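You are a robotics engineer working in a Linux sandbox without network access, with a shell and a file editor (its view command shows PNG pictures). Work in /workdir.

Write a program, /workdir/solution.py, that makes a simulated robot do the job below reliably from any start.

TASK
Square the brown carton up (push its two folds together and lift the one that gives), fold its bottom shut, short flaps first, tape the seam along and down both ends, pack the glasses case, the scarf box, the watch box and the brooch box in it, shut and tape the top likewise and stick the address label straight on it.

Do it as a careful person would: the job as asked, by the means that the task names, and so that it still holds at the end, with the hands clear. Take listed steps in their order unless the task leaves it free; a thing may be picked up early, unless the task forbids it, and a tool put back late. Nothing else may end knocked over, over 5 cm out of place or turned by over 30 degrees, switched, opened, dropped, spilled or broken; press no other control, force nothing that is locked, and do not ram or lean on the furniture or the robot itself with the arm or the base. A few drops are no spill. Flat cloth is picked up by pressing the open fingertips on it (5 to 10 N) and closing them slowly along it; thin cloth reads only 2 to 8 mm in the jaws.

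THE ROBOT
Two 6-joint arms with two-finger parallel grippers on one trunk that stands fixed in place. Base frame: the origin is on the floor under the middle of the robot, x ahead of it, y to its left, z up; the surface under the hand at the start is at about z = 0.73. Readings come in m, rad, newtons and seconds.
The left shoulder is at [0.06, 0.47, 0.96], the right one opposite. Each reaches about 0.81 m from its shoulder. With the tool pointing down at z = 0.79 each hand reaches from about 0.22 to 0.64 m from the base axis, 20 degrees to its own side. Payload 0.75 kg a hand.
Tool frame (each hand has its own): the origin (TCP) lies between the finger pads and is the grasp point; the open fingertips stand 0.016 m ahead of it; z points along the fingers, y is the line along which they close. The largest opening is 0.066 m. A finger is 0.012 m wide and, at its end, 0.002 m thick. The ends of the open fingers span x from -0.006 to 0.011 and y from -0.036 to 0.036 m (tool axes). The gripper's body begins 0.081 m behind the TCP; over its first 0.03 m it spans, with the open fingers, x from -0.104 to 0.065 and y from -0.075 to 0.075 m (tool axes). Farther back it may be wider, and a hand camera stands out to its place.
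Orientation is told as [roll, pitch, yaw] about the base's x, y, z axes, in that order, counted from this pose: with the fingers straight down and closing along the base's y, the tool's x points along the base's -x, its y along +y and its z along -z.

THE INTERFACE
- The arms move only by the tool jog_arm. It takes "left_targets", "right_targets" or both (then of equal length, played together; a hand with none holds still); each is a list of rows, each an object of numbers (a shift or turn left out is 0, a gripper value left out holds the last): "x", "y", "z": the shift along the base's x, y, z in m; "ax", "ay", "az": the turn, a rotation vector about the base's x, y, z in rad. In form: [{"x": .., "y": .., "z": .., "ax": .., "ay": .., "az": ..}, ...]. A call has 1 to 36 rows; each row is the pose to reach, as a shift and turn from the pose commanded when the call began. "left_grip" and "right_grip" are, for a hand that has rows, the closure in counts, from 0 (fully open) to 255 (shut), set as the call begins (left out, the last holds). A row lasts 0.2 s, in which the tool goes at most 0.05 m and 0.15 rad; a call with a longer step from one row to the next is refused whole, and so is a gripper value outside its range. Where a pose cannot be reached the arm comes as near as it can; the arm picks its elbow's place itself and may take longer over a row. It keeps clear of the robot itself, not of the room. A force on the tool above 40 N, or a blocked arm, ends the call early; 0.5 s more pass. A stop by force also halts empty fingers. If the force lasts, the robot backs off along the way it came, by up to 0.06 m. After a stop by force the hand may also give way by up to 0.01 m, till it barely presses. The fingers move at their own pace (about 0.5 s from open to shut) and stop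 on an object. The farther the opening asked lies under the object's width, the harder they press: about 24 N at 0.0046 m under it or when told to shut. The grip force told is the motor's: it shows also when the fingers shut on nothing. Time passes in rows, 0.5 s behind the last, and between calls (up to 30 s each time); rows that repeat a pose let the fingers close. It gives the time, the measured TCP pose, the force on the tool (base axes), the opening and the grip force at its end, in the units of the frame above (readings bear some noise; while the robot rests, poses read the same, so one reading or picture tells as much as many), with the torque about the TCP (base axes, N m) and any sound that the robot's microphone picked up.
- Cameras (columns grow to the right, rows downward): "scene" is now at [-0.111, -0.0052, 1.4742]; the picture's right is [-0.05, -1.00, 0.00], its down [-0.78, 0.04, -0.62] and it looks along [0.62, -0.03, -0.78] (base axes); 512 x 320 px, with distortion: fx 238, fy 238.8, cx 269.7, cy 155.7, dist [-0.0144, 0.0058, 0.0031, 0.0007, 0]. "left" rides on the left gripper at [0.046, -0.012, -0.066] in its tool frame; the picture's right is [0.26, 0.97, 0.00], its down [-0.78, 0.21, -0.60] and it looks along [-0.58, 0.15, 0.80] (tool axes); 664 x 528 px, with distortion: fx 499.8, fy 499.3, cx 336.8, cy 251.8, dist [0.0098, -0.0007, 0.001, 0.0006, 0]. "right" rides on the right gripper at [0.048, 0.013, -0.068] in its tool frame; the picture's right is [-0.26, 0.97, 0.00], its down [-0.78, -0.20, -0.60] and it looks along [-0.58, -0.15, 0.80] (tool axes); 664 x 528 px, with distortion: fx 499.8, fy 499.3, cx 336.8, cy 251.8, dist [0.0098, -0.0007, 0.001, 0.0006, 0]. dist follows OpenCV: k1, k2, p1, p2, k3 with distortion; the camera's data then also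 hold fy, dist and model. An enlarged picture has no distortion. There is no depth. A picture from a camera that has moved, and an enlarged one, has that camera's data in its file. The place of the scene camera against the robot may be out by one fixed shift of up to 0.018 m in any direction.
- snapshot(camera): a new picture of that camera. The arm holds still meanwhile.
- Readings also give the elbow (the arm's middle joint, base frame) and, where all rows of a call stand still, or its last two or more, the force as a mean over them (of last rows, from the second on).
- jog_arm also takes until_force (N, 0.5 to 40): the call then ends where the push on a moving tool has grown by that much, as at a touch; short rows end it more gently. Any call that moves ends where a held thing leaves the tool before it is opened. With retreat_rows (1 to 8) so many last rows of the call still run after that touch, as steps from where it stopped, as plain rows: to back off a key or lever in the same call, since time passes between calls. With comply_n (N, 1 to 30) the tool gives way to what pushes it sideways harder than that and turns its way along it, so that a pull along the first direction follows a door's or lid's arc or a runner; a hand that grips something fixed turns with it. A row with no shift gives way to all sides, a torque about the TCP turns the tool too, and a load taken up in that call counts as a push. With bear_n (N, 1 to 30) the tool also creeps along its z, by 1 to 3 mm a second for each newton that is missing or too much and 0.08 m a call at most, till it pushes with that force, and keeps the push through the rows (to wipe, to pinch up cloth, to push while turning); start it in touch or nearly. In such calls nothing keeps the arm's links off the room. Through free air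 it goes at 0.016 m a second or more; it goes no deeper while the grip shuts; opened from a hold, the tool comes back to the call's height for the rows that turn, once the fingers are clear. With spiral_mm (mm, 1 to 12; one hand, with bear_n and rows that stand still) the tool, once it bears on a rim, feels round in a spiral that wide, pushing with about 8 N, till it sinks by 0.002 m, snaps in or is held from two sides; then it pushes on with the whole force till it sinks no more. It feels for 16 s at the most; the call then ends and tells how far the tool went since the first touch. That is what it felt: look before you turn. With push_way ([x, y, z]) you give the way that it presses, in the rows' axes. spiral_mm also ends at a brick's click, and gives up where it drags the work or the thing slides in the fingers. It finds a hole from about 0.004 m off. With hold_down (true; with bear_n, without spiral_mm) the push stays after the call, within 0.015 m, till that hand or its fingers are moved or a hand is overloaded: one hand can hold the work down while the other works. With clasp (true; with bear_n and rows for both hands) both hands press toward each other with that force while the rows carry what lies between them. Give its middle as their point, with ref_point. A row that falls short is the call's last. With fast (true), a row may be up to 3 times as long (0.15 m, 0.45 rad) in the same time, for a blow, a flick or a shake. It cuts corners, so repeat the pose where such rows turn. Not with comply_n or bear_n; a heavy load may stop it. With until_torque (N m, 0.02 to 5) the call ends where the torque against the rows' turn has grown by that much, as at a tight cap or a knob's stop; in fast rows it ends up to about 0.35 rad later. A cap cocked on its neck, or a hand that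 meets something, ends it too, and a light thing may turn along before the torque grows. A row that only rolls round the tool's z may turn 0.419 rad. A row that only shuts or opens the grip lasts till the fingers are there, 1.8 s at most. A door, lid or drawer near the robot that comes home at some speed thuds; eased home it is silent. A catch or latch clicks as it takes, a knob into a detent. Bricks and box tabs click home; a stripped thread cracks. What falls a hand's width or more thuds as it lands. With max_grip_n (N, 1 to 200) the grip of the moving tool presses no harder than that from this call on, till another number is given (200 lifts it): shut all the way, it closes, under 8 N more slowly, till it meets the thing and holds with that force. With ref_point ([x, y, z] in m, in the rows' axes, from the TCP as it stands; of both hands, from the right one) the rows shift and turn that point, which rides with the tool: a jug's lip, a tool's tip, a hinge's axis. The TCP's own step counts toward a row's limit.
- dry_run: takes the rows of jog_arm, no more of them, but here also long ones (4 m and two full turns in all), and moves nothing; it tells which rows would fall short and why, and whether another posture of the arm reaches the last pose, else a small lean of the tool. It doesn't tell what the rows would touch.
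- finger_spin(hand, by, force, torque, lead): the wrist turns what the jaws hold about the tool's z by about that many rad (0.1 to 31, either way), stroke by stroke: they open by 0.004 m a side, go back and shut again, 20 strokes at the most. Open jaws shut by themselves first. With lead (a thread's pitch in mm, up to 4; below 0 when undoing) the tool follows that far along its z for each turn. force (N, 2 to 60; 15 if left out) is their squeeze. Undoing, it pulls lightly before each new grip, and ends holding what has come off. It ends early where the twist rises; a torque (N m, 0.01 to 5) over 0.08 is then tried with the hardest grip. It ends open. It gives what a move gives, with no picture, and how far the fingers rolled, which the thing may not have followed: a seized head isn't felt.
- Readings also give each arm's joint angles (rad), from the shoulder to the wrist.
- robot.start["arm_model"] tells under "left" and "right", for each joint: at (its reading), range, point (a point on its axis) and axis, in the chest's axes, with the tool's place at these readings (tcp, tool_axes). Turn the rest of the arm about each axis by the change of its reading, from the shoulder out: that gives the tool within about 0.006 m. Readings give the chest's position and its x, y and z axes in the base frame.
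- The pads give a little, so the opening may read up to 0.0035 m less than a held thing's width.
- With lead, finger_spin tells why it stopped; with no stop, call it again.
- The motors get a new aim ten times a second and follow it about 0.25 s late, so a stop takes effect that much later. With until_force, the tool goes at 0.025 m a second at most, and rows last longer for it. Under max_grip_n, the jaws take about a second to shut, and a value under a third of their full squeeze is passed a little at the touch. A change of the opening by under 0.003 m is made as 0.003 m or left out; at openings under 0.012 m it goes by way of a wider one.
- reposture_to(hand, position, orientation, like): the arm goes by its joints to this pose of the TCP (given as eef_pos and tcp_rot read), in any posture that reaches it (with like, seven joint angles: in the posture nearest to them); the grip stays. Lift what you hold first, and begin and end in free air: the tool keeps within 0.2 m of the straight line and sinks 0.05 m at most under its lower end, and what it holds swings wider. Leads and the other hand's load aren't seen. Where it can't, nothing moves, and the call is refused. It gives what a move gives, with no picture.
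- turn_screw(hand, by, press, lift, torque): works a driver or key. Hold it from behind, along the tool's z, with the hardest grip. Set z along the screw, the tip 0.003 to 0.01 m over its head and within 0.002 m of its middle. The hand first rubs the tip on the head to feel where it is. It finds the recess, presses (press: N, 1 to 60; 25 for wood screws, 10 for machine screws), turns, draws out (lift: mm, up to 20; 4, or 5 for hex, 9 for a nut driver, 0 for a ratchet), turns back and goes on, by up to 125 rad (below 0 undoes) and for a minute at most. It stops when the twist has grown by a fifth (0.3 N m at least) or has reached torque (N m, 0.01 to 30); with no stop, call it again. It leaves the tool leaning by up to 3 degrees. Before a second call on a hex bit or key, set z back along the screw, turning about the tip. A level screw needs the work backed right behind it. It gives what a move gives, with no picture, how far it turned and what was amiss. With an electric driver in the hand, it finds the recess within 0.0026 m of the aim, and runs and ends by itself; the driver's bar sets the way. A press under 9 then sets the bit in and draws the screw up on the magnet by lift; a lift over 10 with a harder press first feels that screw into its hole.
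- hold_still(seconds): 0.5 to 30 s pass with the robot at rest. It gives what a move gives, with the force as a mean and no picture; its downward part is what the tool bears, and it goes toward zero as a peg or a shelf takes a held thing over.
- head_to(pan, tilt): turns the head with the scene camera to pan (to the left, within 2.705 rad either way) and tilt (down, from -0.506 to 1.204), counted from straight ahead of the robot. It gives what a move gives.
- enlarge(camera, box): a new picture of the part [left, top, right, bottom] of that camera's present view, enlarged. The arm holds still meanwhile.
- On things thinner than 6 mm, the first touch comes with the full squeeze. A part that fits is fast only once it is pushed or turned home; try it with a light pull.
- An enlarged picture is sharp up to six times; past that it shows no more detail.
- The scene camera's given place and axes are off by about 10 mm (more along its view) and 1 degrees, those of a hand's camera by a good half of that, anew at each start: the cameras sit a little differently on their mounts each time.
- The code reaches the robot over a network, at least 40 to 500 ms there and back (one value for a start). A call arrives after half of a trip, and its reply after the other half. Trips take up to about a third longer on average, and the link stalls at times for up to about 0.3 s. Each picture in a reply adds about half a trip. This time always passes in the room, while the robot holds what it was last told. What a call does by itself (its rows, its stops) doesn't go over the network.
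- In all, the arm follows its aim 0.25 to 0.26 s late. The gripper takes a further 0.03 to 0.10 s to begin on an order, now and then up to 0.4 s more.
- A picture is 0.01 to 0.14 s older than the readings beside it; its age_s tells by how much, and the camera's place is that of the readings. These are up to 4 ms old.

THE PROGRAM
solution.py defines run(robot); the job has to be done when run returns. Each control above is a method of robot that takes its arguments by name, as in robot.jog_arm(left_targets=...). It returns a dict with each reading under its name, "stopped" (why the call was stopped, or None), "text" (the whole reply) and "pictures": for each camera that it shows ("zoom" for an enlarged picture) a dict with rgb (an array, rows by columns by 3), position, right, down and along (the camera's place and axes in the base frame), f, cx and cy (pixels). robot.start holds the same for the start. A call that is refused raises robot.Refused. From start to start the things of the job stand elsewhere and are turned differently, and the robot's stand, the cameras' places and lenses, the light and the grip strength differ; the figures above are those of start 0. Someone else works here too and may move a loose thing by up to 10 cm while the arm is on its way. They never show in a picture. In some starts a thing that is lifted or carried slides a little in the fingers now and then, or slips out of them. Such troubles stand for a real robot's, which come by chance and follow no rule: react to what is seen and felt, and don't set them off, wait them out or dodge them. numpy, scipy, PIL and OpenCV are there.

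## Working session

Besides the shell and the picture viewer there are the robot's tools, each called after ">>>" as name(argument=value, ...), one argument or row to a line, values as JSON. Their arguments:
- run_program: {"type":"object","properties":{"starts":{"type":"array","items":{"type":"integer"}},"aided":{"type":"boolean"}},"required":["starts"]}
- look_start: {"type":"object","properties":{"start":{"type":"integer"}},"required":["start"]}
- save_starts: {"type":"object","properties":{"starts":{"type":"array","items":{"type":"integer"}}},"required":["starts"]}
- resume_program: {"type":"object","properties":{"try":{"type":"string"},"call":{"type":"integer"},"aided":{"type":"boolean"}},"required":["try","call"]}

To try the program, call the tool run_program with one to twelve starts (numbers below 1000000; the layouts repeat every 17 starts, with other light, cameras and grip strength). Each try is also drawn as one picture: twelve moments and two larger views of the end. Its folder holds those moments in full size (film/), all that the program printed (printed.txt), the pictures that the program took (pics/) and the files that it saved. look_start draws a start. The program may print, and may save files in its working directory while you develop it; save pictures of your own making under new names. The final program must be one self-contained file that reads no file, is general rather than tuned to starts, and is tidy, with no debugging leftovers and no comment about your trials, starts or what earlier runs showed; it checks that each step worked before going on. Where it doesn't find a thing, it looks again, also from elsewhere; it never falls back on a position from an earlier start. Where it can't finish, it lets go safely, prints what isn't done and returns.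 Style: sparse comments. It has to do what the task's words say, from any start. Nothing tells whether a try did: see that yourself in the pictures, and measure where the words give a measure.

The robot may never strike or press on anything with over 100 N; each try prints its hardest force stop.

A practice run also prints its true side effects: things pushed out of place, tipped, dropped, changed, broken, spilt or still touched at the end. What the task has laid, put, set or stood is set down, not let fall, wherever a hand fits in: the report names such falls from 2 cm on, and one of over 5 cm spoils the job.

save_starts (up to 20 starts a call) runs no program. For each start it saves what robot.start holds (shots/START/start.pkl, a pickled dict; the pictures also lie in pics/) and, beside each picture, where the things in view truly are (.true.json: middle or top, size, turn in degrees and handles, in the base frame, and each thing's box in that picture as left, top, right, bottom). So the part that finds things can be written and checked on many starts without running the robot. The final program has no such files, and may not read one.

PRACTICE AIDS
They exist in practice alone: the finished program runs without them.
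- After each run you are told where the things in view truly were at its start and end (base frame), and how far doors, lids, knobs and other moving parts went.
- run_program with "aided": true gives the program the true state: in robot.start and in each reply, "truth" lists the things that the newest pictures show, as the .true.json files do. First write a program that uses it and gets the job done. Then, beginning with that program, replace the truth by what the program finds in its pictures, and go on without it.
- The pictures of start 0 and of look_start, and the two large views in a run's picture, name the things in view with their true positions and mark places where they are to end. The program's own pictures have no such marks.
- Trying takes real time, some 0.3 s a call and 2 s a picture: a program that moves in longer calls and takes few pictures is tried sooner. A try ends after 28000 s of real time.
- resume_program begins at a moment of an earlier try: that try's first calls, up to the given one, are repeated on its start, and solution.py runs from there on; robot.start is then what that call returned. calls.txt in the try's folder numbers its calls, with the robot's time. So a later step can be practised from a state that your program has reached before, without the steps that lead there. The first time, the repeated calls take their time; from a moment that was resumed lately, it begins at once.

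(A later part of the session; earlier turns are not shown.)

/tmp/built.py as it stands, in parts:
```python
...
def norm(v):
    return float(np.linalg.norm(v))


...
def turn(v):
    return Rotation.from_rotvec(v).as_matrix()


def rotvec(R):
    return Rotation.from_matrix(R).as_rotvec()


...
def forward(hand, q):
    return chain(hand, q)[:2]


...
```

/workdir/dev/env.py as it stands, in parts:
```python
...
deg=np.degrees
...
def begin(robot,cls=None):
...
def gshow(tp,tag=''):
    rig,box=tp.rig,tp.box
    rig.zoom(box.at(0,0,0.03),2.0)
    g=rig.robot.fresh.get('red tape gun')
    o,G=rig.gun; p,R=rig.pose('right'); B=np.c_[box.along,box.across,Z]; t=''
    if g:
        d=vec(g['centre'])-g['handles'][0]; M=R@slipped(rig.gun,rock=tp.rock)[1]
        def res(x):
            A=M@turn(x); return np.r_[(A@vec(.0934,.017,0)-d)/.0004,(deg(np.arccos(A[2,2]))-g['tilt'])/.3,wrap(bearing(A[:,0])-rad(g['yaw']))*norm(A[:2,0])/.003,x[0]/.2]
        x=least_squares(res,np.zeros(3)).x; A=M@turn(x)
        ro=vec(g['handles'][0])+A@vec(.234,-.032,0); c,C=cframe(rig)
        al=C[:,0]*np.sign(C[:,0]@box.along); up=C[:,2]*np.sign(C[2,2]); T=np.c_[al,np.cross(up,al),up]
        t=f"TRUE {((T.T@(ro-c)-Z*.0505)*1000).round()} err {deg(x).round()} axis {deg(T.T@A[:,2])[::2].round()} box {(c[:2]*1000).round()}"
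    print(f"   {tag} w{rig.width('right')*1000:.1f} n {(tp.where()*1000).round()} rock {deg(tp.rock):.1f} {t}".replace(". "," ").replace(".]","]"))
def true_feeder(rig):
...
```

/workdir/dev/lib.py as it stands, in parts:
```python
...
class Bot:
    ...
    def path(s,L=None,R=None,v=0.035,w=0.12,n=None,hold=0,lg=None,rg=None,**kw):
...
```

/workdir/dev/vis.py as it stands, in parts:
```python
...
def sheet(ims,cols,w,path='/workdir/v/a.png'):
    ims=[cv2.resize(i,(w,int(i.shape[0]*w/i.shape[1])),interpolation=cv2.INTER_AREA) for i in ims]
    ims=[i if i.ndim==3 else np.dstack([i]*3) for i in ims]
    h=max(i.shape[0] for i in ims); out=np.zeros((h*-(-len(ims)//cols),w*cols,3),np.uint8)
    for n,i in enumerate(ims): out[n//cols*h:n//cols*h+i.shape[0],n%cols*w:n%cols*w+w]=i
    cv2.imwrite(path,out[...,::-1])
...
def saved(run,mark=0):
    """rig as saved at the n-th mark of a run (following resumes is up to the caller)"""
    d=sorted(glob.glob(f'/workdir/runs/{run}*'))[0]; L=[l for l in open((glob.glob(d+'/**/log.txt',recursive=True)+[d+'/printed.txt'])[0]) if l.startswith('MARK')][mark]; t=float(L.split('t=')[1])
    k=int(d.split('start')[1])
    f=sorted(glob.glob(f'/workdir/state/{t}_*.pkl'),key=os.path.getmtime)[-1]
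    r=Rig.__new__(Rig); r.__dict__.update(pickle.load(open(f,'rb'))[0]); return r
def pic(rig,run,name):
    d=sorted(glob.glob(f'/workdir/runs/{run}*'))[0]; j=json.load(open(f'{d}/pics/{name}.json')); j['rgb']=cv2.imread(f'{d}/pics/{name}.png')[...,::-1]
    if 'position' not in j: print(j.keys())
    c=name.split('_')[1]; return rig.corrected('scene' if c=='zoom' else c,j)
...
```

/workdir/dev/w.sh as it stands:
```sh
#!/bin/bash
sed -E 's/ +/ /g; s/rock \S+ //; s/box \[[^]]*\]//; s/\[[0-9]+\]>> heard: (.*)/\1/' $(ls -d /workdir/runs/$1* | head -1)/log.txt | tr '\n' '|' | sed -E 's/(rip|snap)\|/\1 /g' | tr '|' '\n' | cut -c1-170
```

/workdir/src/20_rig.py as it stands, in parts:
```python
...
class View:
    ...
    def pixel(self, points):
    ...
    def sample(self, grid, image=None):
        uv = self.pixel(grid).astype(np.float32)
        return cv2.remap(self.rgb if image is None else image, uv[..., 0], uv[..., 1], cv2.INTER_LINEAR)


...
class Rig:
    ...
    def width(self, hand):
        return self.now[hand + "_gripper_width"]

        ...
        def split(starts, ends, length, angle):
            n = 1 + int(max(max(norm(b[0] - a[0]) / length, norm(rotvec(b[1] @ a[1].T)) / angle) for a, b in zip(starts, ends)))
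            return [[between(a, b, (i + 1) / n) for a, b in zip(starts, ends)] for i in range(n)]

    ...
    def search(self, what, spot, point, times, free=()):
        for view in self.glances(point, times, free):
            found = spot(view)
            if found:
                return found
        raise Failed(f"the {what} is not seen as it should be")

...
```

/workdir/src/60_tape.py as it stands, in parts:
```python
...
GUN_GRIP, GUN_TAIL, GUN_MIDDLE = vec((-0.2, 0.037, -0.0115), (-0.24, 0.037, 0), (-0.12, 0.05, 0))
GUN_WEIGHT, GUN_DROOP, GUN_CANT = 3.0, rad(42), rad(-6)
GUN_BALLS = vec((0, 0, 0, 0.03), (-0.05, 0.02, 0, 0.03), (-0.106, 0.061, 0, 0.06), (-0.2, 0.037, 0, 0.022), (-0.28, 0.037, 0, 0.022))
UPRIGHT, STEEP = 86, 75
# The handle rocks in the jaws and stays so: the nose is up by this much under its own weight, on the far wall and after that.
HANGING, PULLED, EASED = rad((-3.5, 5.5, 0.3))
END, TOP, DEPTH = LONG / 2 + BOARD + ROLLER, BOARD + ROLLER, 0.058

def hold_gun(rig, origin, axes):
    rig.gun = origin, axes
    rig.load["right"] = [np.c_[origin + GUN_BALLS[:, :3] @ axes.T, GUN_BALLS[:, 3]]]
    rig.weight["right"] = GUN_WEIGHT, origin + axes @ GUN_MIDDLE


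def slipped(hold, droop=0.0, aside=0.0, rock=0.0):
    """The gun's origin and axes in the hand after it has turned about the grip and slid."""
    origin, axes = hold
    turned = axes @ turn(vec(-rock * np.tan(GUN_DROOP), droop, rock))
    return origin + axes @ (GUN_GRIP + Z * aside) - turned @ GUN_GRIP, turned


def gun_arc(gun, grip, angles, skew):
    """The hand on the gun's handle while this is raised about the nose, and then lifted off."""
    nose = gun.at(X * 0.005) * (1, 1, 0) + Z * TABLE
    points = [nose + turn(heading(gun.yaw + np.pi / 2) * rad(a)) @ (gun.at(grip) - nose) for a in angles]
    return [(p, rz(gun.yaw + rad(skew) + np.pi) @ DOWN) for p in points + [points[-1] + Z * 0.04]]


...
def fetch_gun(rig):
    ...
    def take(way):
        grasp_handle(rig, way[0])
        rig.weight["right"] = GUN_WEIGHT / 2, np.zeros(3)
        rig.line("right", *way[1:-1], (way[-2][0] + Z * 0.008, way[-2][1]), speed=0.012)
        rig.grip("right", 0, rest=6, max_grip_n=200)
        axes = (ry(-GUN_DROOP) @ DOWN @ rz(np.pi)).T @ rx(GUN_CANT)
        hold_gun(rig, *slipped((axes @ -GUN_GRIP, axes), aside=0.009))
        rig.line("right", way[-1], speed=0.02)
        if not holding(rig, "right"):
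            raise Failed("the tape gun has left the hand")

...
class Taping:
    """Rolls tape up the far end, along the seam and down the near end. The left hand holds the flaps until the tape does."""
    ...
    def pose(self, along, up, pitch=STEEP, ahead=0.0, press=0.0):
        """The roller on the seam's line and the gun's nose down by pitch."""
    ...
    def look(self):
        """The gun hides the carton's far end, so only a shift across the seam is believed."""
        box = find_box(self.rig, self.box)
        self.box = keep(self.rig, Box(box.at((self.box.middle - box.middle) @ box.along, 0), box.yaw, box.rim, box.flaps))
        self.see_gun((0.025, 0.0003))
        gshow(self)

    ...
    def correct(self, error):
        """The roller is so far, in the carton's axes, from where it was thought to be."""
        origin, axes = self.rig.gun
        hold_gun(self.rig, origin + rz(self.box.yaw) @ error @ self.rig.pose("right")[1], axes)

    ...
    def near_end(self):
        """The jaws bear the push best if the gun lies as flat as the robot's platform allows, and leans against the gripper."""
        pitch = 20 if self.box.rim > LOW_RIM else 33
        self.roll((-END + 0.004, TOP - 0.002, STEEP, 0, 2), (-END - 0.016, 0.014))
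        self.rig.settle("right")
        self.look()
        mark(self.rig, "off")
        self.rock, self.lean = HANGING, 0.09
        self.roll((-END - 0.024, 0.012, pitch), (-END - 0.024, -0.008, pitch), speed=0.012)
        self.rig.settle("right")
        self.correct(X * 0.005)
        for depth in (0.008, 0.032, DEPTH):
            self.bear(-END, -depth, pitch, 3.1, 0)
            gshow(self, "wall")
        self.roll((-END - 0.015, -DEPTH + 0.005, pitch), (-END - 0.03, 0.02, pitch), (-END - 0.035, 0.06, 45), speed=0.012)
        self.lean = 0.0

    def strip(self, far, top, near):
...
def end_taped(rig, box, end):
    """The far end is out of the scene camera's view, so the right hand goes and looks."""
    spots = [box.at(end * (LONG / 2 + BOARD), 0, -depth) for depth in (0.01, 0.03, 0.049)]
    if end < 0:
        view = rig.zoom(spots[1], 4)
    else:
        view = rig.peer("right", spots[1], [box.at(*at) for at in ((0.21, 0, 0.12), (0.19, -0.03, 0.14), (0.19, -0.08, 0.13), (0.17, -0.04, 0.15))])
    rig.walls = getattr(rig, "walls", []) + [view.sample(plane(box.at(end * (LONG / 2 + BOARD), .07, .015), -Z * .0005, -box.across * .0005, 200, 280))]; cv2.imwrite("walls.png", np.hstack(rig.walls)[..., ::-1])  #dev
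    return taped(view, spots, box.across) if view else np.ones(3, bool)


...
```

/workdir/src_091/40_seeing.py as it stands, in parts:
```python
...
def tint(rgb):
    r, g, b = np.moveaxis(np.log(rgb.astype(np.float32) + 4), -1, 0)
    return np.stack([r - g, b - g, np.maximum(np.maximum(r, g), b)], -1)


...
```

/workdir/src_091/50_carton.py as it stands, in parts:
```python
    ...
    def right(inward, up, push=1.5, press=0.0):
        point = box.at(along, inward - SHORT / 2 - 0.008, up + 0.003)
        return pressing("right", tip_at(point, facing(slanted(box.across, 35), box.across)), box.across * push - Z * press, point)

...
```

```bash
cd /workdir && bash dev/w.sh 110_start31 | awk '/MARK gun/{n++} n==1' | head -20; echo; bash dev/w.sh 110_start35 | awk '/MARK gun/{n++} n==1' | head -24; echo;  bash dev/w.sh 110_start26 | awk '/MARK gun/{n++} n==2' | head -26
```

```text
MARK gun call 156 t=280.0
 hold -0.6 1.0 match 0.88 0.64 arrived w19.4 n [123 -2 91] TRUE [136 1 99] err [-4 0 5] axis [3 1] 
 before w19.4 n [148 1 -57] TRUE [162 4 -54] err [-6 0 4] axis [6 0] 
 give 6.5 give -0.0 hold 0.8 -0.0 match 0.89 0.70 w19.9 n [136 6 -54] TRUE [138 4 -51] err [-0 -1 -1] axis [ 2 -0] 
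 give 0.1 righted w19.8 n [136 -3 -60] TRUE [138 -5 -56] err [-0 -1 -1] axis [2 1] 
 rip  give -0.4 rip  up w19.8 n [135 -3 -8] TRUE [137 -2 -4] err [ 2 -1 -1] axis [-0 1] 
 rip  give -5.0 give -4.5 give -5.0 give -5.0 give -5.0 give -5.0 give -5.0 give -5.0Trouble: the roller does not come to bear on the carton
['<lambda>:44', 'seal:28', 'tape_seam:329', 'strip:279', 'seam:249', 'bear_on_line:212', 'bear:208']
trouble: c=[ 0.417 -0.171 0.866] long=[-0.92 0.39 0. ] up=[-0. -0. -1.] wall 89 B 91 91 90 90 T 0 ? 4 ?
 snap  cells [-1. -1. -1. -1. -1. -1. -1. -1. -1. 1.]
 crease 0 1.5 crease 15 1.5 crease 30 1.5 crease 44 1.5 crease 44 1.5folded: c=[ 0.417 -0.17 0.866] long=[-0.92 0.39 0. ] up=[-0. -0. -1.] wall 89 B 90 90 90 90 T ? ? 2 -
 tips [[ 52. 7.]
 [-37. 2.]]
held: c=[ 0.419 -0.166 0.866] long=[-0.92 0.39 0. ] up=[-0. 0. -1.] wall 89 B 90 90 90 90 T 0 ? -1 2
 gap 0.94

MARK gun call 162 t=338.5
 hold 1.7 -0.1 match 0.90 0.58 arrived w20.5 n [120 12 97] TRUE [137 15 103] err [-4 0 3] axis [ 5 -2] 
 before w20.5 n [149 -1 -59] TRUE [169 1 -55] err [-6 -0 4] axis [7 1] 
 give 1.0 hold 0.4 -0.1 match 0.90 0.65 w20.9 n [136 2 -57] TRUE [138 5 -53] err [ 3 -1 -1] axis [ 1 -0] 
 rip  give -0.1 rip  up w20.9 n [135 -1 -1] TRUE [137 4 3] err [ 3 -1 -0] axis [-0 0] 
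 rip  give -5.0 give -0.8 hold -1.5 -0.0 match 0.90 0.48 w20.5 n [104 -5 16] TRUE [118 -1 15] err [-1 -0 3] axis [2 2] 
 give -1.0 righted w20.5 n [107 -3 16] TRUE [122 5 15] err [-1 1 3] axis [ 3 -0] 
 rip  give 0.3 hold 0.8 -0.1 match 0.90 0.51 w20.5 n [81 -2 16] TRUE [96 1 16] err [-1 0 3] axis [3 0] 
 rip  give 0.7 hold 0.1 -0.1 match 0.90 0.36 w20.5 n [35 -3 16] TRUE [49 -1 15] err [-2 -0 3] axis [4 1] 
 rip, rip  give 0.1 hold -0.5 0.0 match 0.96 0.33 w20.5 n [-15 -6 16] TRUE [-2 -2 15] err [-1 1 3] axis [3 1] 
 give -0.9 righted w20.5 n [-19 -3 16] TRUE [-4 0 15] err [-3 1 3] axis [4 1] 
 rip  give 1.0 hold -0.2 -0.1 match 0.93 0.28 w20.5 n [-70 -8 16] TRUE [-56 -5 16] err [-2 0 3] axis [3 1] 
 rip  give -0.4 righted w20.5 n [-76 -1 16] TRUE [-61 4 15] err [-1 1 3] axis [ 2 -0] 
 rip  hold -0.3 0.0 match 0.86 0.20 w20.5 n [-153 -2 15] TRUE [-140 2 14] err [-1 1 3] axis [ 1 -0] 
MARK off call 230 t=450.5
 give -5.0 give -5.0 give -5.0 give -5.0 give -5.0 give -5.0 give -5.0 give -5.0Trouble: the roller does not come to bear on the carton
['<lambda>:44', 'seal:28', 'tape_seam:329', 'strip:286', 'near_end:270', 'bear:208']
trouble: c=[ 0.418 -0.179 0.866] long=[-0.91 0.41 -0. ] up=[-0. -0. -1.] wall 88 B 90 ? 90 90 T 0 ? 1 0
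 snap  cells [1. 1. 1. 1. 1. 1. 1. 1. 1. 1.]

MARK gun call 651 t=1111.0
 hold -1.5 4.2 match 0.83 0.50 arrived w18.9 n [122 -6 91] TRUE [135 -2 96] err [-4 1 3] axis [3 1] 
 before w18.9 n [146 -0 -58] TRUE [160 4 -55] err [-5 1 3] axis [ 7 -0] 
 rip  give 4.3 give -0.5 hold 0.8 -0.1 match 0.86 0.67 w19.5 n [136 4 -55] TRUE [136 7 -51] err [ 2 -1 -2] axis [ 1 -1] 
 give 0.5 righted w19.5 n [136 -2 -60] TRUE [137 -3 -57] err [-0 -1 -2] axis [3 1] 
 snap, rip  give -0.5 rip  up w19.5 n [136 -1 -5] TRUE [137 0 -1] err [ 1 -0 -1] axis [1 0] 
 give -5.0 rip  give -1.5 hold -0.6 0.1 match 0.85 0.49 w19.1 n [102 -4 16] TRUE [118 -2 15] err [-2 0 3] axis [3 1] 
 give 0.1 righted w19.1 n [103 -1 16] TRUE [117 3 15] err [-1 0 2] axis [2 0] 
 rip  give 0.6 hold 0.1 0.1 match 0.83 0.47 w19.1 n [80 -4 16] TRUE [94 -2 15] err [-2 0 2] axis [3 1] 
 rip  give 0.0 hold 1.0 0.1 match 0.95 0.34 w19.1 n [33 -1 16] TRUE [48 -3 16] err [-2 -1 3] axis [3 1] 
 rip, rip  give 0.3 hold -0.8 0.1 match 0.88 0.32 w19.1 n [-16 -9 16] TRUE [-1 -8 16] err [-2 -0 3] axis [2 2] 
 give -1.2 righted w19.1 n [-20 -2 16] TRUE [-5 0 15] err [-2 0 2] axis [3 1] 
 rip  give 0.2 hold -0.7 0.1 match 0.82 0.29 w19.1 n [-66 -9 16] TRUE [-52 -5 16] err [-0 1 2] axis [1 1] 
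 give 0.5 righted w19.1 n [-71 -0 16] TRUE [-57 3 15] err [-1 0 2] axis [ 1 -0] 
 rip, rip  hold -1.2 0.2 match 0.65 0.24 hold -1.5 1.1 match 0.69 0.24 w19.1 n [-152 2 13] TRUE [-136 4 13] err [-2 0 3] axis [ 2 -0] 
MARK off call 731 t=1207.7
 give -2.1 give -1.6 wall w18.9 n [-136 8 3] TRUE [-127 6 13] err [-2 -1 1] axis [2 6] 
 give 2.1 give 1.5 wall w18.7 n [-136 17 -5] TRUE [-127 5 13] err [-2 -4 4] axis [1 8] 
 give 4.2 give -0.2 wall w19.3 n [-136 20 -18] TRUE [-128 1 13] err [-3 -7 7] axis [-0 11] 
 snap  cells [0.61 0.46 0.45]
 cells [1. 1. 1. 1. 1. 1. 1. 1. 1. 1.]
 cells [ 0.01 -0.01 0.32]
```

```bash
cd /workdir && cat > dev/tab2.py <<'E'
import re,sys,glob
for d in sorted(glob.glob(f'/workdir/runs/{sys.argv[1]}_*'),key=lambda d:int(d.split('start')[1])):
    T=open(d+'/log.txt').read(); k=d.split('start')[1]; pos=[m.start() for m in re.finditer('MARK gun',T)]
    for a,b in zip(pos,pos[1:]+[len(T)]):
        top='MARK 6' in T[:a]
        p=re.sub(r'\.(?=[ \]])','',re.split(r'MARK \d',T[a:b])[0]); call=re.search(r'call (\d+)',p)[1]
        R=[(m[0],float(m[2]),*[list(map(int,x.split())) for x in (m[1],m[3],m[4])]) for m in re.findall(r'(\w*) w\S+ n \[([^\]]*)\] rock (\S+) TRUE \[([^\]]*)\] err \[([^\]]*)\]',p)]
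        f=lambda r:f"{r[3][0]-r[2][0]:+d},{r[3][2]-r[2][2]:+d}({r[1]+r[4][2]:.0f})"
        tops=[r for r in R if r[0] not in('arrived','before','up','wall') and r[2][2]>0]
        if len(tops)>1: print(k,'T' if top else 'B',call,*[r[0][:2]+f(r) for r in R if r[0] in('before','up')],'top',f(tops[0]),f(tops[-1]),*['wall'+f(r) for r in R if r[0]=='wall'][:1],re.findall(r'give (\S+)',p.split('MARK off')[-1].split('wall')[0])[:5])
E
python dev/tab2.py 110 | tr -d "'"
```

```text
24 B 183 be+21,+2(0) up+1,+1(6) top +15,-1(5) +6,-3(2) wall+1,-8(-4) [-0.8]
24 T 588 be+17,+2(0) up+1,+2(6) top +15,-2(5) +8,+0(3) wall+0,-7(-6) [-5.0, -1.7]
26 B 261 be+19,+3(0) up+1,+3(4) top +14,-1(2) +14,-2(1) wall+1,+6(-4) [3.7, 0.4]
26 T 651 be+14,+3(-0) up+1,+4(4) top +16,-1(3) +16,+0(3) wall+9,+10(-2) [-2.1, -1.6]
26 T 772 top +3,+0(-1) +4,-1(-1) wall-1,+0(-4) [1.5]
28 B 275 be+6,+1(-0) up+1,+3(4) top +9,-1(1) +8,-2(1) [-5.0, -5.0, -5.0, -5.0, -5.0]
28 B 401 be+8,+3(-2) up+1,+1(4) top +11,+0(1) +10,-1(1) wall+1,+4(-4) [1.2]
28 B 510 top -2,+0(0) +0,-2(0) wall+9,+10(-0) [-5.0, -4.2, -0.7]
28 B 564 top -3,-1(-1) -5,-1(-1) [-5.0, -5.0, -5.0, -5.0, -5.0]
29 B 156 be+18,+5(-0) up+2,+4(4) top +16,+0(3) +15,-1(2) wall+0,+5(-4) [1.8]
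29 T 573 be+14,+4(-0) up+0,+5(4) top +14,-1(2) +14,+0(2) wall+8,+10(-2) [-1.9]
29 T 824 be+15,+4(-0) up+1,+5(4) top +13,+0(2) +11,+0(1) wall+8,+8(-2) [-2.3, -0.2]
29 T 945 top +2,+1(-1) +1,+1(-1) wall+0,+2(-4) [-0.9]
30 B 189 be+19,+4(0) up+0,+1(4) top +13,+0(3) +12,-1(2) wall+0,+3(-4) [1.3]
30 T 675 be+13,+5(0) up+0,+5(4) top +13,-1(3) +18,-1(3) [6.7, -0.4, -1.0, 0.4, -5.0]
30 T 789 be+11,+3(-0) up+1,+4(4) top +13,-1(2) +12,-1(2) [5.4, 0.1, 0.6, -5.0, -2.1]
31 B 324 be+15,+3(0) up+1,+4(4) top +14,+0(3) +14,+0(3) [-5.0, -5.0, -5.0, -5.0, -5.0]
32 B 329 be+19,+4(0) up+1,+3(4) top +1,-1(-1) -8,-1(-4) wall+0,+6(-4) [-1.0]
32 T 904 be+15,+3(0) up+0,+3(4) top +24,-3(4) +16,-2(3) [-5.0, -5.0, -5.0, -5.0, -5.0]
33 B 165 be+4,-6(-2) up+1,-7(6) top +12,-1(3) +12,+0(3) wall+1,-1(-6) [-5.0, -1.9]
33 T 592 be+9,+3(-0) up+1,+4(4) top +9,+0(1) +8,-2(1) wall+2,+6(-4) [-3.1, 0.2]
34 B 166 be+18,+4(0) up+2,+5(4) top +17,+0(3) +16,-1(2) wall+0,+6(-4) [3.0, 0.3]
34 B 288 top +3,+0(-1) +4,+0(0) [-5.0, -5.0, -5.0, -5.0, -5.0]
35 B 162 be+20,+4(0) up+2,+4(6) top +14,-1(3) +13,-1(3) [-5.0, -5.0, -5.0, -5.0, -5.0]
35 B 279 be+17,+3(-0) up-1,+5(4) top +13,-1(2) +13,-1(2) [-5.0, -5.0, -5.0, -5.0, -5.0]
35 B 393 be+16,+1(-0) up+0,+5(4) top +15,-1(2) +12,+0(2) wall+0,+3(-4) [1.8]
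```

```bash
cd /workdir && python - <<'E'
p='src/60_tape.py'; s=open(p).read()
s=s.replace("rad((-3.5, 5.5, 0.3))","rad((-4.2, 4.2, 2.5))")
s=s.replace("""        self.correct(X * 0.005)
""","""        self.correct(X * 0.005)
        gshow(self, "pre")
""")
s=s.replace('''    rig.walls = getattr(rig, "walls", []) +''','''    if view: rig.walls = getattr(rig, "walls", []) +''')
open(p,'w').write(s)
p='dev/env.py'; s=open(p).read()
s=s.replace("""    print(f"   {tag} w{rig.width('right')""","""        if getattr(rig,'handcam',0):
            v=rig.look('right'); rig.hc=getattr(rig,'hc',[])+[(tag,v.rgb,R.T@A,R.T@(ro-p))]; pickle.dump(rig.hc,open('hc.pkl','wb'))
    print(f"   {tag} w{rig.width('right')""")
open(p,'w').write(s)
E
cat > dev/step.py <<'E'
from env import *
import env
def run(robot):
    rig=begin(robot); rig.verbose=0; rig.showfit=0; rig.handcam=1
    t=Taping(rig,True); t.strip(True,True,True)
E
```

```text
(no output)
```

>>> resume_program(
  try="110_start35",
  call=162,
  aided=true,
)

```text
start 35: the program ran to its end; ended at 464 s after 80 calls; force stops 0; side effects: carton back bottom is still touched; tape gun is still touched; picture: runs/111_start35/film.png
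truly, at the start (base frame, m): brown carton middle [0.437, -0.145, 0.732], turned -90.0 degrees; glasses case middle [0.403, 0.105, 0.748], turned -89.0 degrees; brown carton inside top [0.392, -0.145, 0.818], turned -90.0 degrees; scarf box middle [0.487, 0.105, 0.745], turned -92.0 degrees; watch box middle [0.303, 0.233, 0.75], turned -132.0 degrees; brooch box middle [0.282, 0.145, 0.744], turned -100.0 degrees; address label middle [0.6, 0.115, 0.805], turned -90.0 degrees; brown carton front bottom flap middle [0.343, -0.145, 0.732], turned to 0.0 degrees (shut 90.0, open 0.0); brown carton left bottom flap middle [0.347, -0.11, 0.739], turned to 0.0 degrees (shut 90.0, open 0.0); brown carton back bottom flap middle [0.343, -0.315, 0.742], turned to 0.0 degrees (shut 90.0, open 0.0); brown carton left wall middle [0.437, -0.11, 0.739], turned to 2.0 degrees (shut 90.0, open 0.0); brown carton back wall middle [0.437, -0.315, 0.742], turned to 178.0 degrees (shut 90.0, open 0.0); brown carton front top flap middle [0.531, -0.145, 0.732], turned to 0.0 degrees (shut 90.0, open 0.0); brown carton left top flap middle [0.527, -0.11, 0.739], turned to 0.0 degrees (shut 90.0, open 0.0); brown carton back top flap middle [0.531, -0.315, 0.742], turned to 0.0 degrees (shut 90.0, open 0.0); phone bridge middle [0.517, 0.295, 0.747], turned -90.0 degrees
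truly, at the end (base frame, m): brown carton middle [0.382, -0.257, 0.866], turned -23.0 degrees; glasses case middle [0.403, 0.105, 0.748], turned -89.0 degrees; brown carton inside top [0.416, -0.177, 0.911], turned -23.0 degrees; scarf box middle [0.487, 0.105, 0.745], turned -92.0 degrees; watch box middle [0.303, 0.233, 0.75], turned -132.0 degrees; brooch box middle [0.282, 0.145, 0.744], turned -100.0 degrees; address label middle [0.6, 0.115, 0.805], turned -90.0 degrees; brown carton back bottom flap middle [0.437, -0.139, 0.917], turned to 90.3 degrees (shut 90.0, open 0.0); brown carton back wall middle [0.454, -0.099, 0.866], turned to 91.6 degrees (shut 90.0, open 0.0); red tape gun middle [0.229, -0.087, 1.011], turned -26.0 degrees; brown carton left bottom flap middle [0.345, -0.148, 0.913], turned to 90.1 degrees (shut 90.0, open 0.0); brown carton front bottom flap middle [0.399, -0.217, 0.917], turned to 90.2 degrees (shut 90.0, open 0.0); brown carton left wall middle [0.306, -0.131, 0.866], turned to 88.4 degrees (shut 90.0, open 0.0); brown carton left top flap middle [0.306, -0.131, 0.777], turned to 0.0 degrees (shut 90.0, open 0.0); brown carton front top flap middle [0.382, -0.256, 0.773], turned to 1.6 degrees (shut 90.0, open 0.0); label feeder middle [0.626, 0.115, 0.767], turned -90.0 degrees
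truly, parts that move: brown carton front bottom flap turns from 90 (shut) to 0 (open) degrees: 0 at the start, -1.4 to 90.3 on the way, 90.2 at the end; brown carton left bottom flap turns from 90 (shut) to 0 (open) degrees: 0 at the start, 0 to 147.2 on the way, 90.1 at the end; brown carton back bottom flap turns from 90 (shut) to 0 (open) degrees: 0 at the start, -2.3 to 90.3 on the way, 90.3 at the end; brown carton left wall turns from 90 (shut) to 0 (open) degrees: 2 at the start, 2 to 135 on the way, 88.4 at the end; brown carton back wall turns from 90 (shut) to 0 (open) degrees: 178 at the start, 45 to 178 on the way, 91.6 at the end; brown carton front top flap turns from 90 (shut) to 0 (open) degrees: 0 at the start, -1.7 to 3.4 on the way, 1.6 at the end; brown carton left top flap turns from 90 (shut) to 0 (open) degrees: 0 at the start, 0 to 0 on the way, 0 at the end; brown carton back top flap turns from 90 (shut) to 0 (open) degrees: 0 at the start, -2.1 to 2.7 on the way, -0.4 at the end
MARK off call 231 t=446.0
```

```bash
cd /workdir && bash dev/w.sh 111 | tail -14; cat > dev/t42.py <<'E'
from vis import *
H=pickle.load(open('/workdir/runs/111_start35/hc.pkl','rb'))
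for t,im,A,ro in H: print(t,(ro*1000).round(),deg(rotvec(A@(ry(-GUN_DROOP) @ DOWN @ rz(np.pi)))).round(1))
sheet([H[i][1] for i in (0,1,2,4,-5,-4,-3,-1)],4,330)
E
cd dev; python t42.py
```

```text
 step.run(robot)
 ~~~~~~~~^^^^^^^
 File "/workdir/dev/step.py", line 5, in run
 t=Taping(rig,True); t.strip(True,True,True)
 ~~~~~~~^^^^^^^^^^^^^^^^
 File "/workdir/src/60_tape.py", line 287, in strip  self.near_end()
 ~~~~~~~~~~~~~^^
 File "/workdir/src/60_tape.py", line 271, in near_end
 self.bear(-END, -depth, pitch, 3.1, 0)
 ~~~~~~~~~^^^^^^^^^^^^^^^^^^^^^^^^^^^^^
 File "/workdir/src/60_tape.py", line 208, in bear
 raise Failed("the roller does not come to bear on the carton")
env.Failed: the roller does not come to bear on the carton

arrived [160.  26. 118.] [-6.3 -1.9 -6.3]
before [160.  28. 118.] [-6.  -1.8 -5.3]
 [160.  11. 119.] [-3.4 -1.8 -9.9]
up [160.  13. 120.] [-3.1 -1.9 -9.1]
 [165.  16. 115.] [-4.2 -0.1 -8.6]
righted [163.  19. 116.] [-4.6 -0.4 -7.8]
 [163.  18. 117.] [-4.9 -1.1 -8.6]
 [162.  18. 119.] [-3.1 -1.3 -6.8]
 [163.  21. 118.] [-4.8 -1.3 -7.6]
 [162.  20. 118.] [-4.4 -1.5 -7.7]
 [161.  22. 119.] [-3.5 -1.6 -6.3]
pre [162.  29. 119.] [-5.1 -1.8 -5.6]
```

View /workdir/v/a.png

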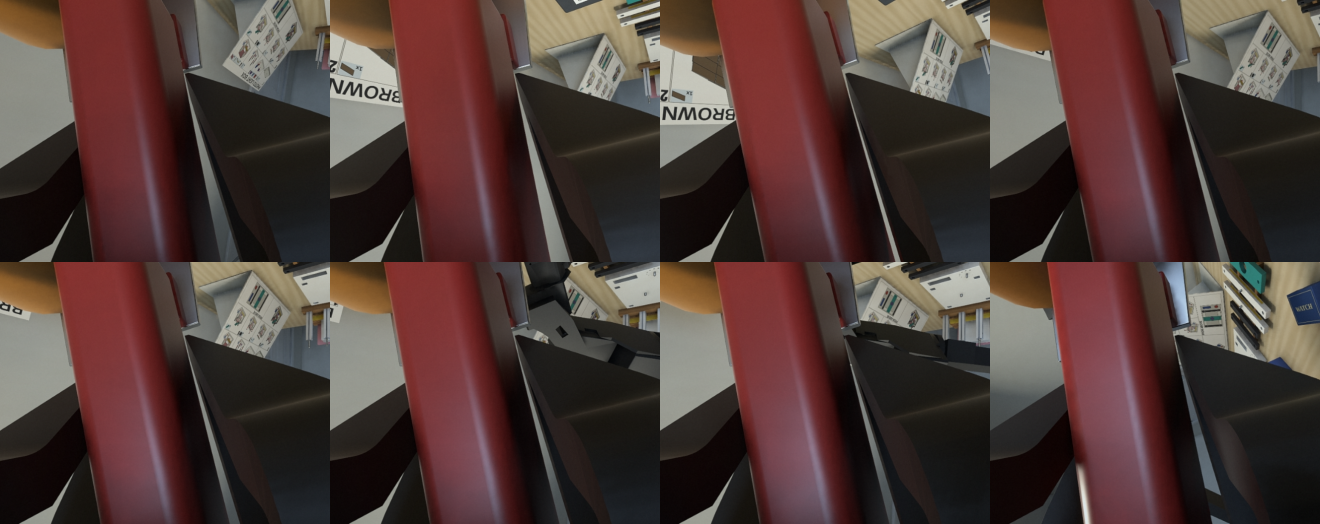

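```bash
cd /workdir && bash dev/w.sh 111 | head -18 | cut -c1-150
```

```text
resumed, mismatch 0.1
 hold 1.6 0.3 match 0.90 0.57 arrived w20.5 n [121 11 97] TRUE [142 13 105] err [-7 0 5] axis [ 7 -1] 
 before w20.5 n [149 -2 -58] TRUE [169 2 -56] err [-6 0 4] axis [7 1] 
 give -2.0 give -0.9 hold 1.1 -0.1 match 0.90 0.63 w20.9 n [136 4 -59] TRUE [140 5 -55] err [ 0 -1 1] axis [3 0] 
 rip  give -1.0 rip  up w20.9 n [136 -3 -6] TRUE [138 0 -2] err [ 1 -1 0] axis [2 1] 
 rip  give -4.5 give -0.0 hold -1.8 -0.1 match 0.87 0.49 w20.5 n [102 -6 16] TRUE [106 -5 16] err [-1 -1 1] axis [1 3] 
 give -0.0 righted w20.5 n [106 -1 16] TRUE [106 2 15] err [-0 -1 0] axis [2 1] 
 rip  give 1.0 hold 0.4 -0.1 match 0.85 0.48 w20.5 n [79 -3 16] TRUE [81 -1 16] err [-1 -0 1] axis [3 1] 
 rip, rip  give -0.2 hold 0.1 -0.1 match 0.89 0.33 w20.5 n [33 -2 16] TRUE [35 1 15] err [ 1 -0 1] axis [0 0] 
 rip  give 0.5 hold 0.0 -0.1 match 0.95 0.32 w20.5 n [-17 -2 16] TRUE [-18 -1 15] err [-0 -0 -0] axis [2 1] 
 rip, rip  give -0.8 hold 0.4 -0.0 match 0.95 0.26 w20.5 n [-72 -3 16] TRUE [-73 -3 15] err [-0 -0 0] axis [0 1] 
 rip  hold -0.2 -0.0 match 0.96 0.19 w20.5 n [-151 1 14] TRUE [-153 1 12] err [ 1 -0 -0] axis [-1 -0] 
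MARK off call 231 t=446.0
 pre w20.3 n [-153 -1 -6] TRUE [-149 -3 9] err [-5 0 5] axis [ 2 10] 
 give -5.0 give -5.0 give -5.0 give -5.0 give -5.0 give -5.0 give -5.0 give -5.0CRASH Traceback (most recent call last):
 File "solution.py", line 7, in run
 step.run(robot)
 ~~~~~~~~^^^^^^^
```

```bash
cd /workdir && cat src/40_seeing.py; cat > dev/t42.py <<'E'
from vis import *
H=pickle.load(open('/workdir/runs/111_start35/hc.pkl','rb'))
r=saved('111_start35',0)
im=H[2][1]; e=np.clip(tint(im)@np.float32((1,-1,0)),0,2)*127
sheet([im,np.uint8(e),H[-1][1],np.uint8(np.clip(tint(H[-1][1])@np.float32((1,-1,0)),0,2)*127)],2,560)
E
cd dev; python t42.py
```

```text
# Seeing: a thing is a set of convex parts, and it is where their outline covers most of its colour

# log(red / green) and log(blue / green), counted from those of the table
TINTS = {"table": (0, 0), "carton": (0.1, -0.12), "tape": (0.31, -0.68), "red": (0.9, 0.1), "white": (-0.13, 0.21),
         "glasses case": (-0.86, 0.18), "scarf box": (0.02, -0.69), "watch box": (-0.36, 0.61), "brooch box": (0.19, 0.28)}


def tint(rgb):
    r, g, b = np.moveaxis(np.log(rgb.astype(np.float32) + 4), -1, 0)
    return np.stack([r - g, b - g, np.maximum(np.maximum(r, g), b)], -1)


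def table_tint(views):
    """The table is the palest of the large warm areas."""
    grid = plane(vec(0.3, -0.6, TABLE), X * 0.006, Y * 0.006, 65, 170)
    t = np.vstack([tint(v.sample(grid)[v.sees(grid)]) for v in views])
    t = t[(abs(t[:, 0] - 0.18) < 0.2) & (abs(t[:, 0] - t[:, 1] - 0.5) < 0.3) & (t[:, 2] > 4.3)]
    warmth = t[:, 0] - t[:, 1]
    mode = np.percentile(warmth, 25)
    for _ in range(6):
        near = abs(warmth - mode) < 0.07
        mode = np.median(warmth[near])
    return np.median(t[near], 0)


def evidence(rig, view, colours, against=None):
    """For each pixel: 1 for these colours, -1 for those against them and 0 for the rest, the robot and the floor."""
    if view.shares is None:
        t = tint(cv2.GaussianBlur(view.rgb, (0, 0), 0.7)) - rig.table_tint[view.name]
        d = np.linalg.norm(t[:, :, None, :2] - vec(list(TINTS.values())).astype(np.float32), axis=-1)
        shares = np.exp((d.min(-1, keepdims=True) - d) / 0.04)
        shares /= shares.sum(-1, keepdims=True)
        # Grain and shade leave this mix of the two tints alone, so it tells card from table.
        card = 0.5 + 0.5 * np.tanh((cv2.GaussianBlur(t[..., 0] + 0.45 * t[..., 1], (0, 0), 1) - 0.023) / 0.011)
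        shares[..., :2] = shares[..., :2].sum(-1, keepdims=True) * np.dstack([1 - card, card])
        grey = (d[..., list(TINTS).index("white")] < 0.25) & (t[..., 2] < -0.6)
        dark = cv2.dilate((grey | (t[..., 2] < -1.5)).astype(np.uint8), np.ones((3, 3), np.uint8))
        view.shares = dict(zip(TINTS, np.moveaxis(shares * (1 - dark[..., None]), -1, 0)))
        for pale in ("table", "white"):
            view.shares[pale] *= np.clip((t[..., 2] + 0.8) / 0.25, 0, 1)
    against = [c for c in TINTS if c not in colours] if against is None else against
    found = sum(view.shares[c] for c in colours) - sum(view.shares[c] for c in against)
    if "carton" in colours:
        x = np.linspace(rig.edge + 0.002, rig.edge - 0.15, 2)
        found[outline(view, [vec([(a, b, TABLE) for a in x for b in (-0.7, 0.4)])]) > 0] = 0
    return found.astype(np.float32)


def outline(view, parts):
    mask = np.zeros(view.rgb.shape[:2], np.uint8)
    uv = np.round(view.pixel(np.vstack(parts)) * 16).astype(np.int32)
    for points in np.split(uv, np.cumsum([len(p) for p in parts])[:-1]):
        cv2.fillConvexPoly(mask, cv2.convexHull(points), 1, shift=4)
    return mask


def fit(layers, start, spread, rounds=18, stay=0.0):
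    """Layers are (view, evidence, shape). Gives the shapes' parameters that cover most evidence."""
    def worth(x):
        parts = {shape: shape(x) for _, _, shape in layers}
        total = 0.0
        for view, found, shape in layers:
            total += cv2.sumElems(cv2.copyTo(found, outline(view, parts[shape])))[0] * view.weight
        return total - stay * (((x - start) / spread) ** 2).sum()

    start, spread, rng = vec(start), vec(spread), np.random.default_rng(0)
    mean, scatter = start, np.eye(len(start))
    weights = np.log(12.5 / np.arange(1, 13)) / np.log(12.5 / np.arange(1, 13)).sum()
    for _ in range(rounds):
        steps = rng.standard_normal((20 + len(start), len(start))) @ np.linalg.cholesky(scatter).T
        steps = np.vstack([steps, -steps])
        best = steps[np.argsort([-worth(mean + s * spread) for s in steps])[:12]]
        mean, scatter = mean + weights @ best * spread, 0.35 * scatter + 0.65 * (best.T * weights) @ best
    return mean


def likeness(view, found, parts):
    """How well an outline and the evidence agree, from 0 to 1, and which share of the outline is in view."""
    inside = outline(view, parts)
    reach = 2 * int(np.sqrt(inside.sum()) * 0.08 + 2) + 1
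    ring = cv2.dilate(inside, np.ones((reach, reach), np.uint8)) > inside
    hit, miss, spill = found[inside > 0].clip(0).sum(), -found[inside > 0].clip(None, 0).sum(), found[ring].clip(0).sum()
    return hit / (hit + miss + spill + 1), (hit + miss) / (inside.sum() + 1) * view.sees(np.vstack(parts), 0).mean()


def edge_match(view, found, parts):
    """Which share of an outline has the colour just inside and not just outside, and which share of it can be judged."""
    pixels = view.focal[0] / norm(np.vstack(parts).mean(0) - view.place)
    inside = outline(view, parts)
    depth = (cv2.distanceTransform(inside, cv2.DIST_L2, 3) - cv2.distanceTransform(1 - inside, cv2.DIST_L2, 3)) / pixels
    votes = (found * np.sign(depth))[(abs(depth) > 0.003) & (abs(depth) < 0.012)]
    return votes.clip(0).sum() / (abs(votes).sum() + 1), abs(votes).sum() / (len(votes) + 1) * view.sees(np.vstack(parts), 0).mean()


def patches(view, found, height, least):
    """The middles, at this height, of the patches of a colour that are at least so many square metres large."""
    mask = cv2.morphologyEx((found > 0.3).astype(np.uint8), cv2.MORPH_OPEN, np.ones((3, 3), np.uint8))
    _, _, stats, middles = cv2.connectedComponentsWithStats(mask)
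    out = []
    for area, uv in sorted(zip(stats[1:, 4], middles[1:].tolist()), reverse=True):
        ray = view.axes @ np.r_[(uv - view.middle) / view.focal, 1]
        depth = (height - view.place[2]) / ray[2]
        if depth > 0 and area * (depth / view.focal[0]) ** 2 > least:
            out.append(view.place + ray * depth)
    return out


def prism(corners, *offsets):
    return np.vstack([vec(corners) + o for o in offsets])


def slab(middle, yaw, length, width, low, high):
    corners = [middle[:2] + (heading(yaw) * a * length + heading(yaw + np.pi / 2) * b * width)[:2] / 2 for a in (-1, 1) for b in (-1, 1)]
    return prism(np.c_[corners, np.zeros(4)], Z * low, Z * high)


def table_edge(rig, view):
    """How near the table comes, as far as it is seen."""
    grid = plane(vec(0.15, -0.55, TABLE), X * 0.002, Y * 0.01, 130, 100)
    bright = tint(view.rgb)[..., 2] - rig.table_tint[view.name][2] > -0.45
    bare = view.sample(grid, evidence(rig, view, ["table"]) * bright) > 0.3
    share = (bare & view.sees(grid)).sum(1) / np.maximum(view.sees(grid).sum(1), 1)
    return 0.15 + 0.002 * np.argmax(share > 0.3)
```

View /workdir/v/a.png

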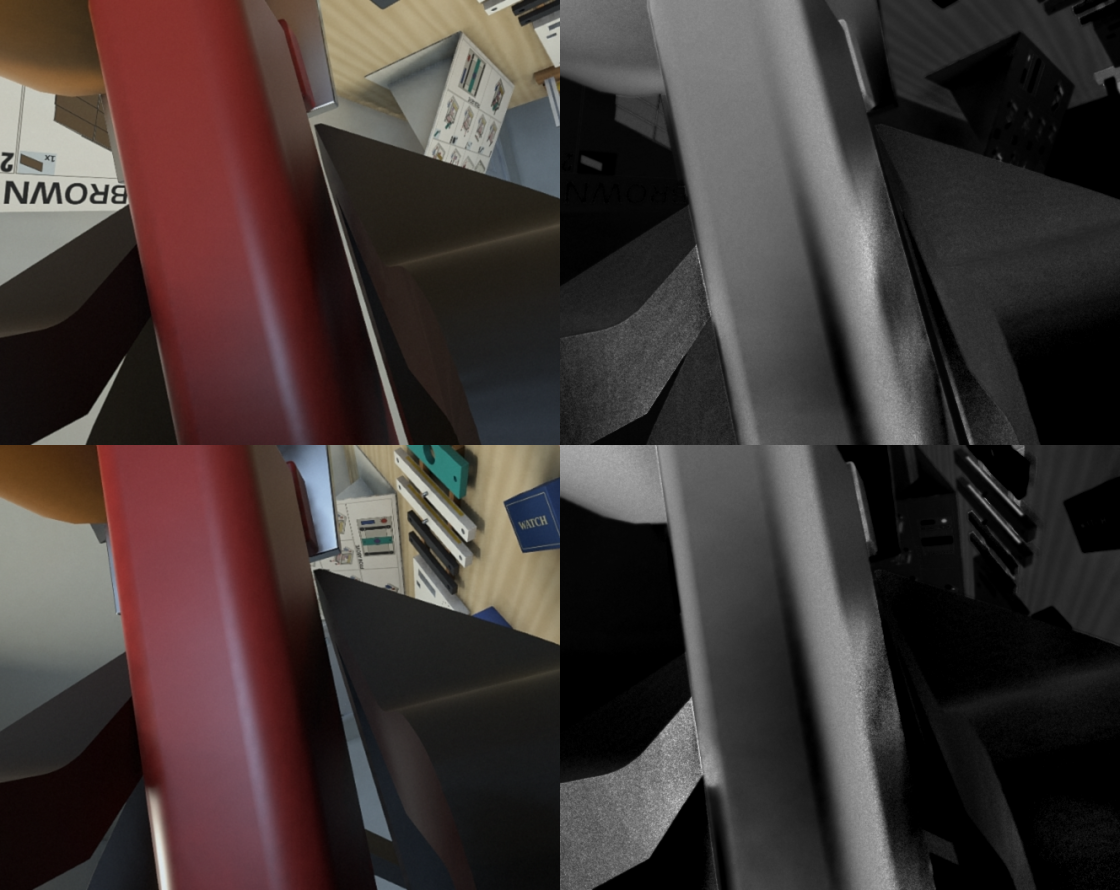

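```bash
cd /workdir && cat > dev/t42.py <<'E'
from vis import *
H=pickle.load(open('/workdir/runs/111_start35/hc.pkl','rb'))
r=saved('111_start35',0)
def line(im):
    g=cv2.Sobel(cv2.GaussianBlur(np.sqrt(im.astype(np.float32)),(0,0),1.5),cv2.CV_32F,1,0); g=np.minimum(np.linalg.norm(g,axis=2),3)
    rows=np.arange(4,524,4); a,b=np.meshgrid(np.arange(70,170,1.),np.arange(120,260,1.),indexing='ij')
    s=g[rows,np.round(a[...,None]+(b-a)[...,None]*rows/528).astype(int)].mean(-1); i=np.unravel_index(s.argmax(),s.shape)
    return a[i],b[i],s.max()
D=[]
for t,im,A,ro in H:
    l=line(im); D.append((*l[:2],ro[1]*1000)); print(t,l,(ro*1000).round(),deg(rotvec(A@(ry(-GUN_DROOP) @ DOWN @ rz(np.pi)))).round(1))
D=vec(D); M=np.c_[D[:,:2],np.ones(len(D))]; c=np.linalg.lstsq(M,D[:,2])[0]; print(c,(M@c-D[:,2]).round(1))
M=np.c_[D[:,1]-D[:,0],np.ones(len(D))]; c=np.linalg.lstsq(M,D[:,2])[0]; print(c,(M@c-D[:,2]).round(1))
print(r.mount['right'],r.askew['right'],r.offset['right'])
E
cd dev; python t42.py | sed 's/np.float[0-9]*//g'
```

```text
arrived ((120.0), (187.0), (2.9463608)) [160.  26. 118.] [-6.3 -1.9 -6.3]
before ((117.0), (188.0), (2.9416864)) [160.  28. 118.] [-6.  -1.8 -5.3]
 ((102.0), (215.0), (2.9664612)) [160.  11. 119.] [-3.4 -1.8 -9.9]
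up ((102.0), (215.0), (2.9827843)) [160.  13. 120.] [-3.1 -1.9 -9.1]
 ((104.0), (210.0), (2.957445)) [165.  16. 115.] [-4.2 -0.1 -8.6]
righted ((106.0), (205.0), (2.957274)) [163.  19. 116.] [-4.6 -0.4 -7.8]
 ((106.0), (206.0), (2.9519536)) [163.  18. 117.] [-4.9 -1.1 -8.6]
 ((106.0), (206.0), (2.9526541)) [162.  18. 119.] [-3.1 -1.3 -6.8]
 ((106.0), (205.0), (2.962841)) [163.  21. 118.] [-4.8 -1.3 -7.6]
 ((107.0), (204.0), (2.9719157)) [162.  20. 118.] [-4.4 -1.5 -7.7]
 ((107.0), (204.0), (2.9616125)) [161.  22. 119.] [-3.5 -1.6 -6.3]
pre ((113.0), (188.0), (3.0)) [162.  29. 119.] [-5.1 -1.8 -5.6]
[ -0.618  -0.911 271.39 ] [ 0.4 -0.4  1.3 -0.   0.3  0.4  0.8  0.3 -1.4 -0.5 -2.2  1.1]
[-0.355 53.592] [ 3.3  0.1  2.3  1.   0.4 -0.3  0.6  0.1 -2.1 -0.8 -2.5 -2.3]
(array([ 0.048,  0.013, -0.069]), array([[-0.257, -0.777, -0.575],
       [ 0.966, -0.206, -0.154],
       [ 0.001, -0.595,  0.803]])) [-0.002  0.001  0.002  0.002  0.002 -0.002] [-0.027 -0.005  0.012  0.081 -0.008 -0.064]
```

```bash
cd /workdir && python - <<'E'
p='src/60_tape.py'; s=open(p).read()
s=s.replace('''GUN_WEIGHT, GUN_DROOP, GUN_CANT = 3.0, rad(42), rad(-6)
''','''GUN_WEIGHT, GUN_IN_HAND = 3.0, (ry(rad(-42)) @ DOWN @ rz(np.pi)).T @ rx(rad(-8.5))
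GUN_EDGE = np.linspace((-0.185, 0.0475, 0.014), (-0.235, 0.0475, 0.014), 100)
''')
s=s.replace('''# The handle rocks in the jaws and stays so: the nose is up by this much under its own weight, on the far wall and after that.
HANGING, PULLED, EASED = rad((-4.2, 4.2, 2.5))
''','')
s=s.replace("turned = axes @ turn(vec(-rock * np.tan(GUN_DROOP), droop, rock))","turned = axes @ turn(vec(0, droop, rock))")
s=s.replace('''        axes = (ry(-GUN_DROOP) @ DOWN @ rz(np.pi)).T @ rx(GUN_CANT)
        hold_gun(rig, *slipped((axes @ -GUN_GRIP, axes), aside=0.009))''','''        hold_gun(rig, *slipped((GUN_IN_HAND @ -GUN_GRIP, GUN_IN_HAND), aside=0.009))''')
s=s.replace('''def gun_arc(''','''def spot_rock(view, pose):
    """The handle rocks between the jaws. The hand's own camera sees its edge, and so by how much the nose is up."""
    steps = cv2.Sobel(cv2.GaussianBlur(np.sqrt(view.rgb.astype(np.float32)), (0, 0), 1.5), cv2.CV_32F, 1, 0)
    rocks, sides = [a.ravel() for a in np.meshgrid(rad(np.arange(-9, 9.1, 0.25)), np.arange(-0.004, 0.004, 0.0001))]
    edges = (GUN_EDGE - GUN_GRIP) @ rz(-rocks) + sides[:, None, None] * Y
    worth = view.sample(pose[0] + edges @ (pose[1] @ GUN_IN_HAND).T, np.minimum(np.linalg.norm(steps, axis=2), 4)).mean(1)
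    spot_rock.last = worth.max(), sides[worth.argmax()], view.pixel(pose[0] + edges[worth.argmax()] @ (pose[1] @ GUN_IN_HAND).T)  #dev
    return rocks[worth.argmax()] if worth.max() > 2 else None


def gun_arc(''')
open(p,'w').write(s)
E
cat > dev/t42.py <<'E'
from vis import *
import env
H=pickle.load(open('/workdir/runs/111_start35/hc.pkl','rb'))
r=saved('111_start35',0); fs=sorted(glob.glob('/workdir/runs/111_start35/pics/*right.png')); print(len(fs),len(H)); ims=[]
for f,(t,im,A,ro) in zip(fs[-len(H):],H):
    v=pic(r,'111_start35',os.path.basename(f)[:-4]); p,R=forward('right',v.given+r.offset['right'])
    t0=time.time(); k=spot_rock(v,(p+r.rise,R)); w,s,uv=spot_rock.last
    print(t,deg(k),w,round(s*1000,1),uv[0].round(),uv[-1].round(),'true',deg(rotvec(GUN_IN_HAND.T@A)).round(1),(ro*1000).round(),((slipped((GUN_IN_HAND @ -GUN_GRIP, GUN_IN_HAND),0,.009,k)[0]-ro)*1000).round(),round(time.time()-t0,2))
E
cd dev; python t42.py
```

```text
12 12
arrived -2.25 3.6567178 3.9 [141. 139.] [188. 551.] true [-0.4  1.8  0.6] [160.  26. 118.] [ 5. 15. -5.] 0.11
before -2.5 3.6792223 3.9 [141. 139.] [187. 551.] true [ 0.5  1.8 -0. ] [160.  28. 118.] [ 5. 14. -5.] 0.06
 3.0000000000000004 3.6930037 3.6 [135. 149.] [215. 559.] true [-0.7  1.4  5.2] [160.  11. 119.] [ 6. 12. -2.] 0.06
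up 3.0000000000000004 3.7175617 3.6 [135. 149.] [215. 559.] true [0.1 1.6 4.8] [160.  13. 120.] [ 6. 11. -3.] 0.06
 2.5 3.714404 3.8 [135. 148.] [211. 558.] true [-0.4 -0.1  3.6] [165.  16. 115.] [2. 9. 1.] 0.06
righted 2.25 3.7123928 3.8 [135. 148.] [210. 558.] true [-0.1  0.2  2.8] [163.  19. 116.] [3. 7. 1.] 0.06
 1.5000000000000002 3.718238 3.9 [135. 147.] [206. 557.] true [-0.9  0.9  3.2] [163.  18. 117.] [ 3. 11. -2.] 0.06
 1.5000000000000002 3.7102027 3.9 [135. 147.] [206. 557.] true [1.7 1.1 3.1] [162.  18. 119.] [ 4. 10. -3.] 0.06
 1.0 3.7014813 3.9 [136. 146.] [203. 556.] true [-0.1  1.1  2.5] [163.  21. 118.] [ 3. 10. -2.] 0.06
 0.7500000000000001 3.6862152 3.9 [136. 145.] [202. 556.] true [0.1 1.3 2.9] [162.  20. 118.] [ 4. 11. -3.] 0.05
 0.7500000000000001 3.670725 3.9 [136. 145.] [202. 556.] true [1.7 1.4 2.5] [161.  22. 119.] [ 5.  9. -4.] 0.06
pre -1.5000000000000002 3.1398873 3.9 [140. 141.] [191. 552.] true [1.  1.8 0.9] [162.  29. 119.] [ 3.  9. -6.] 0.06
```

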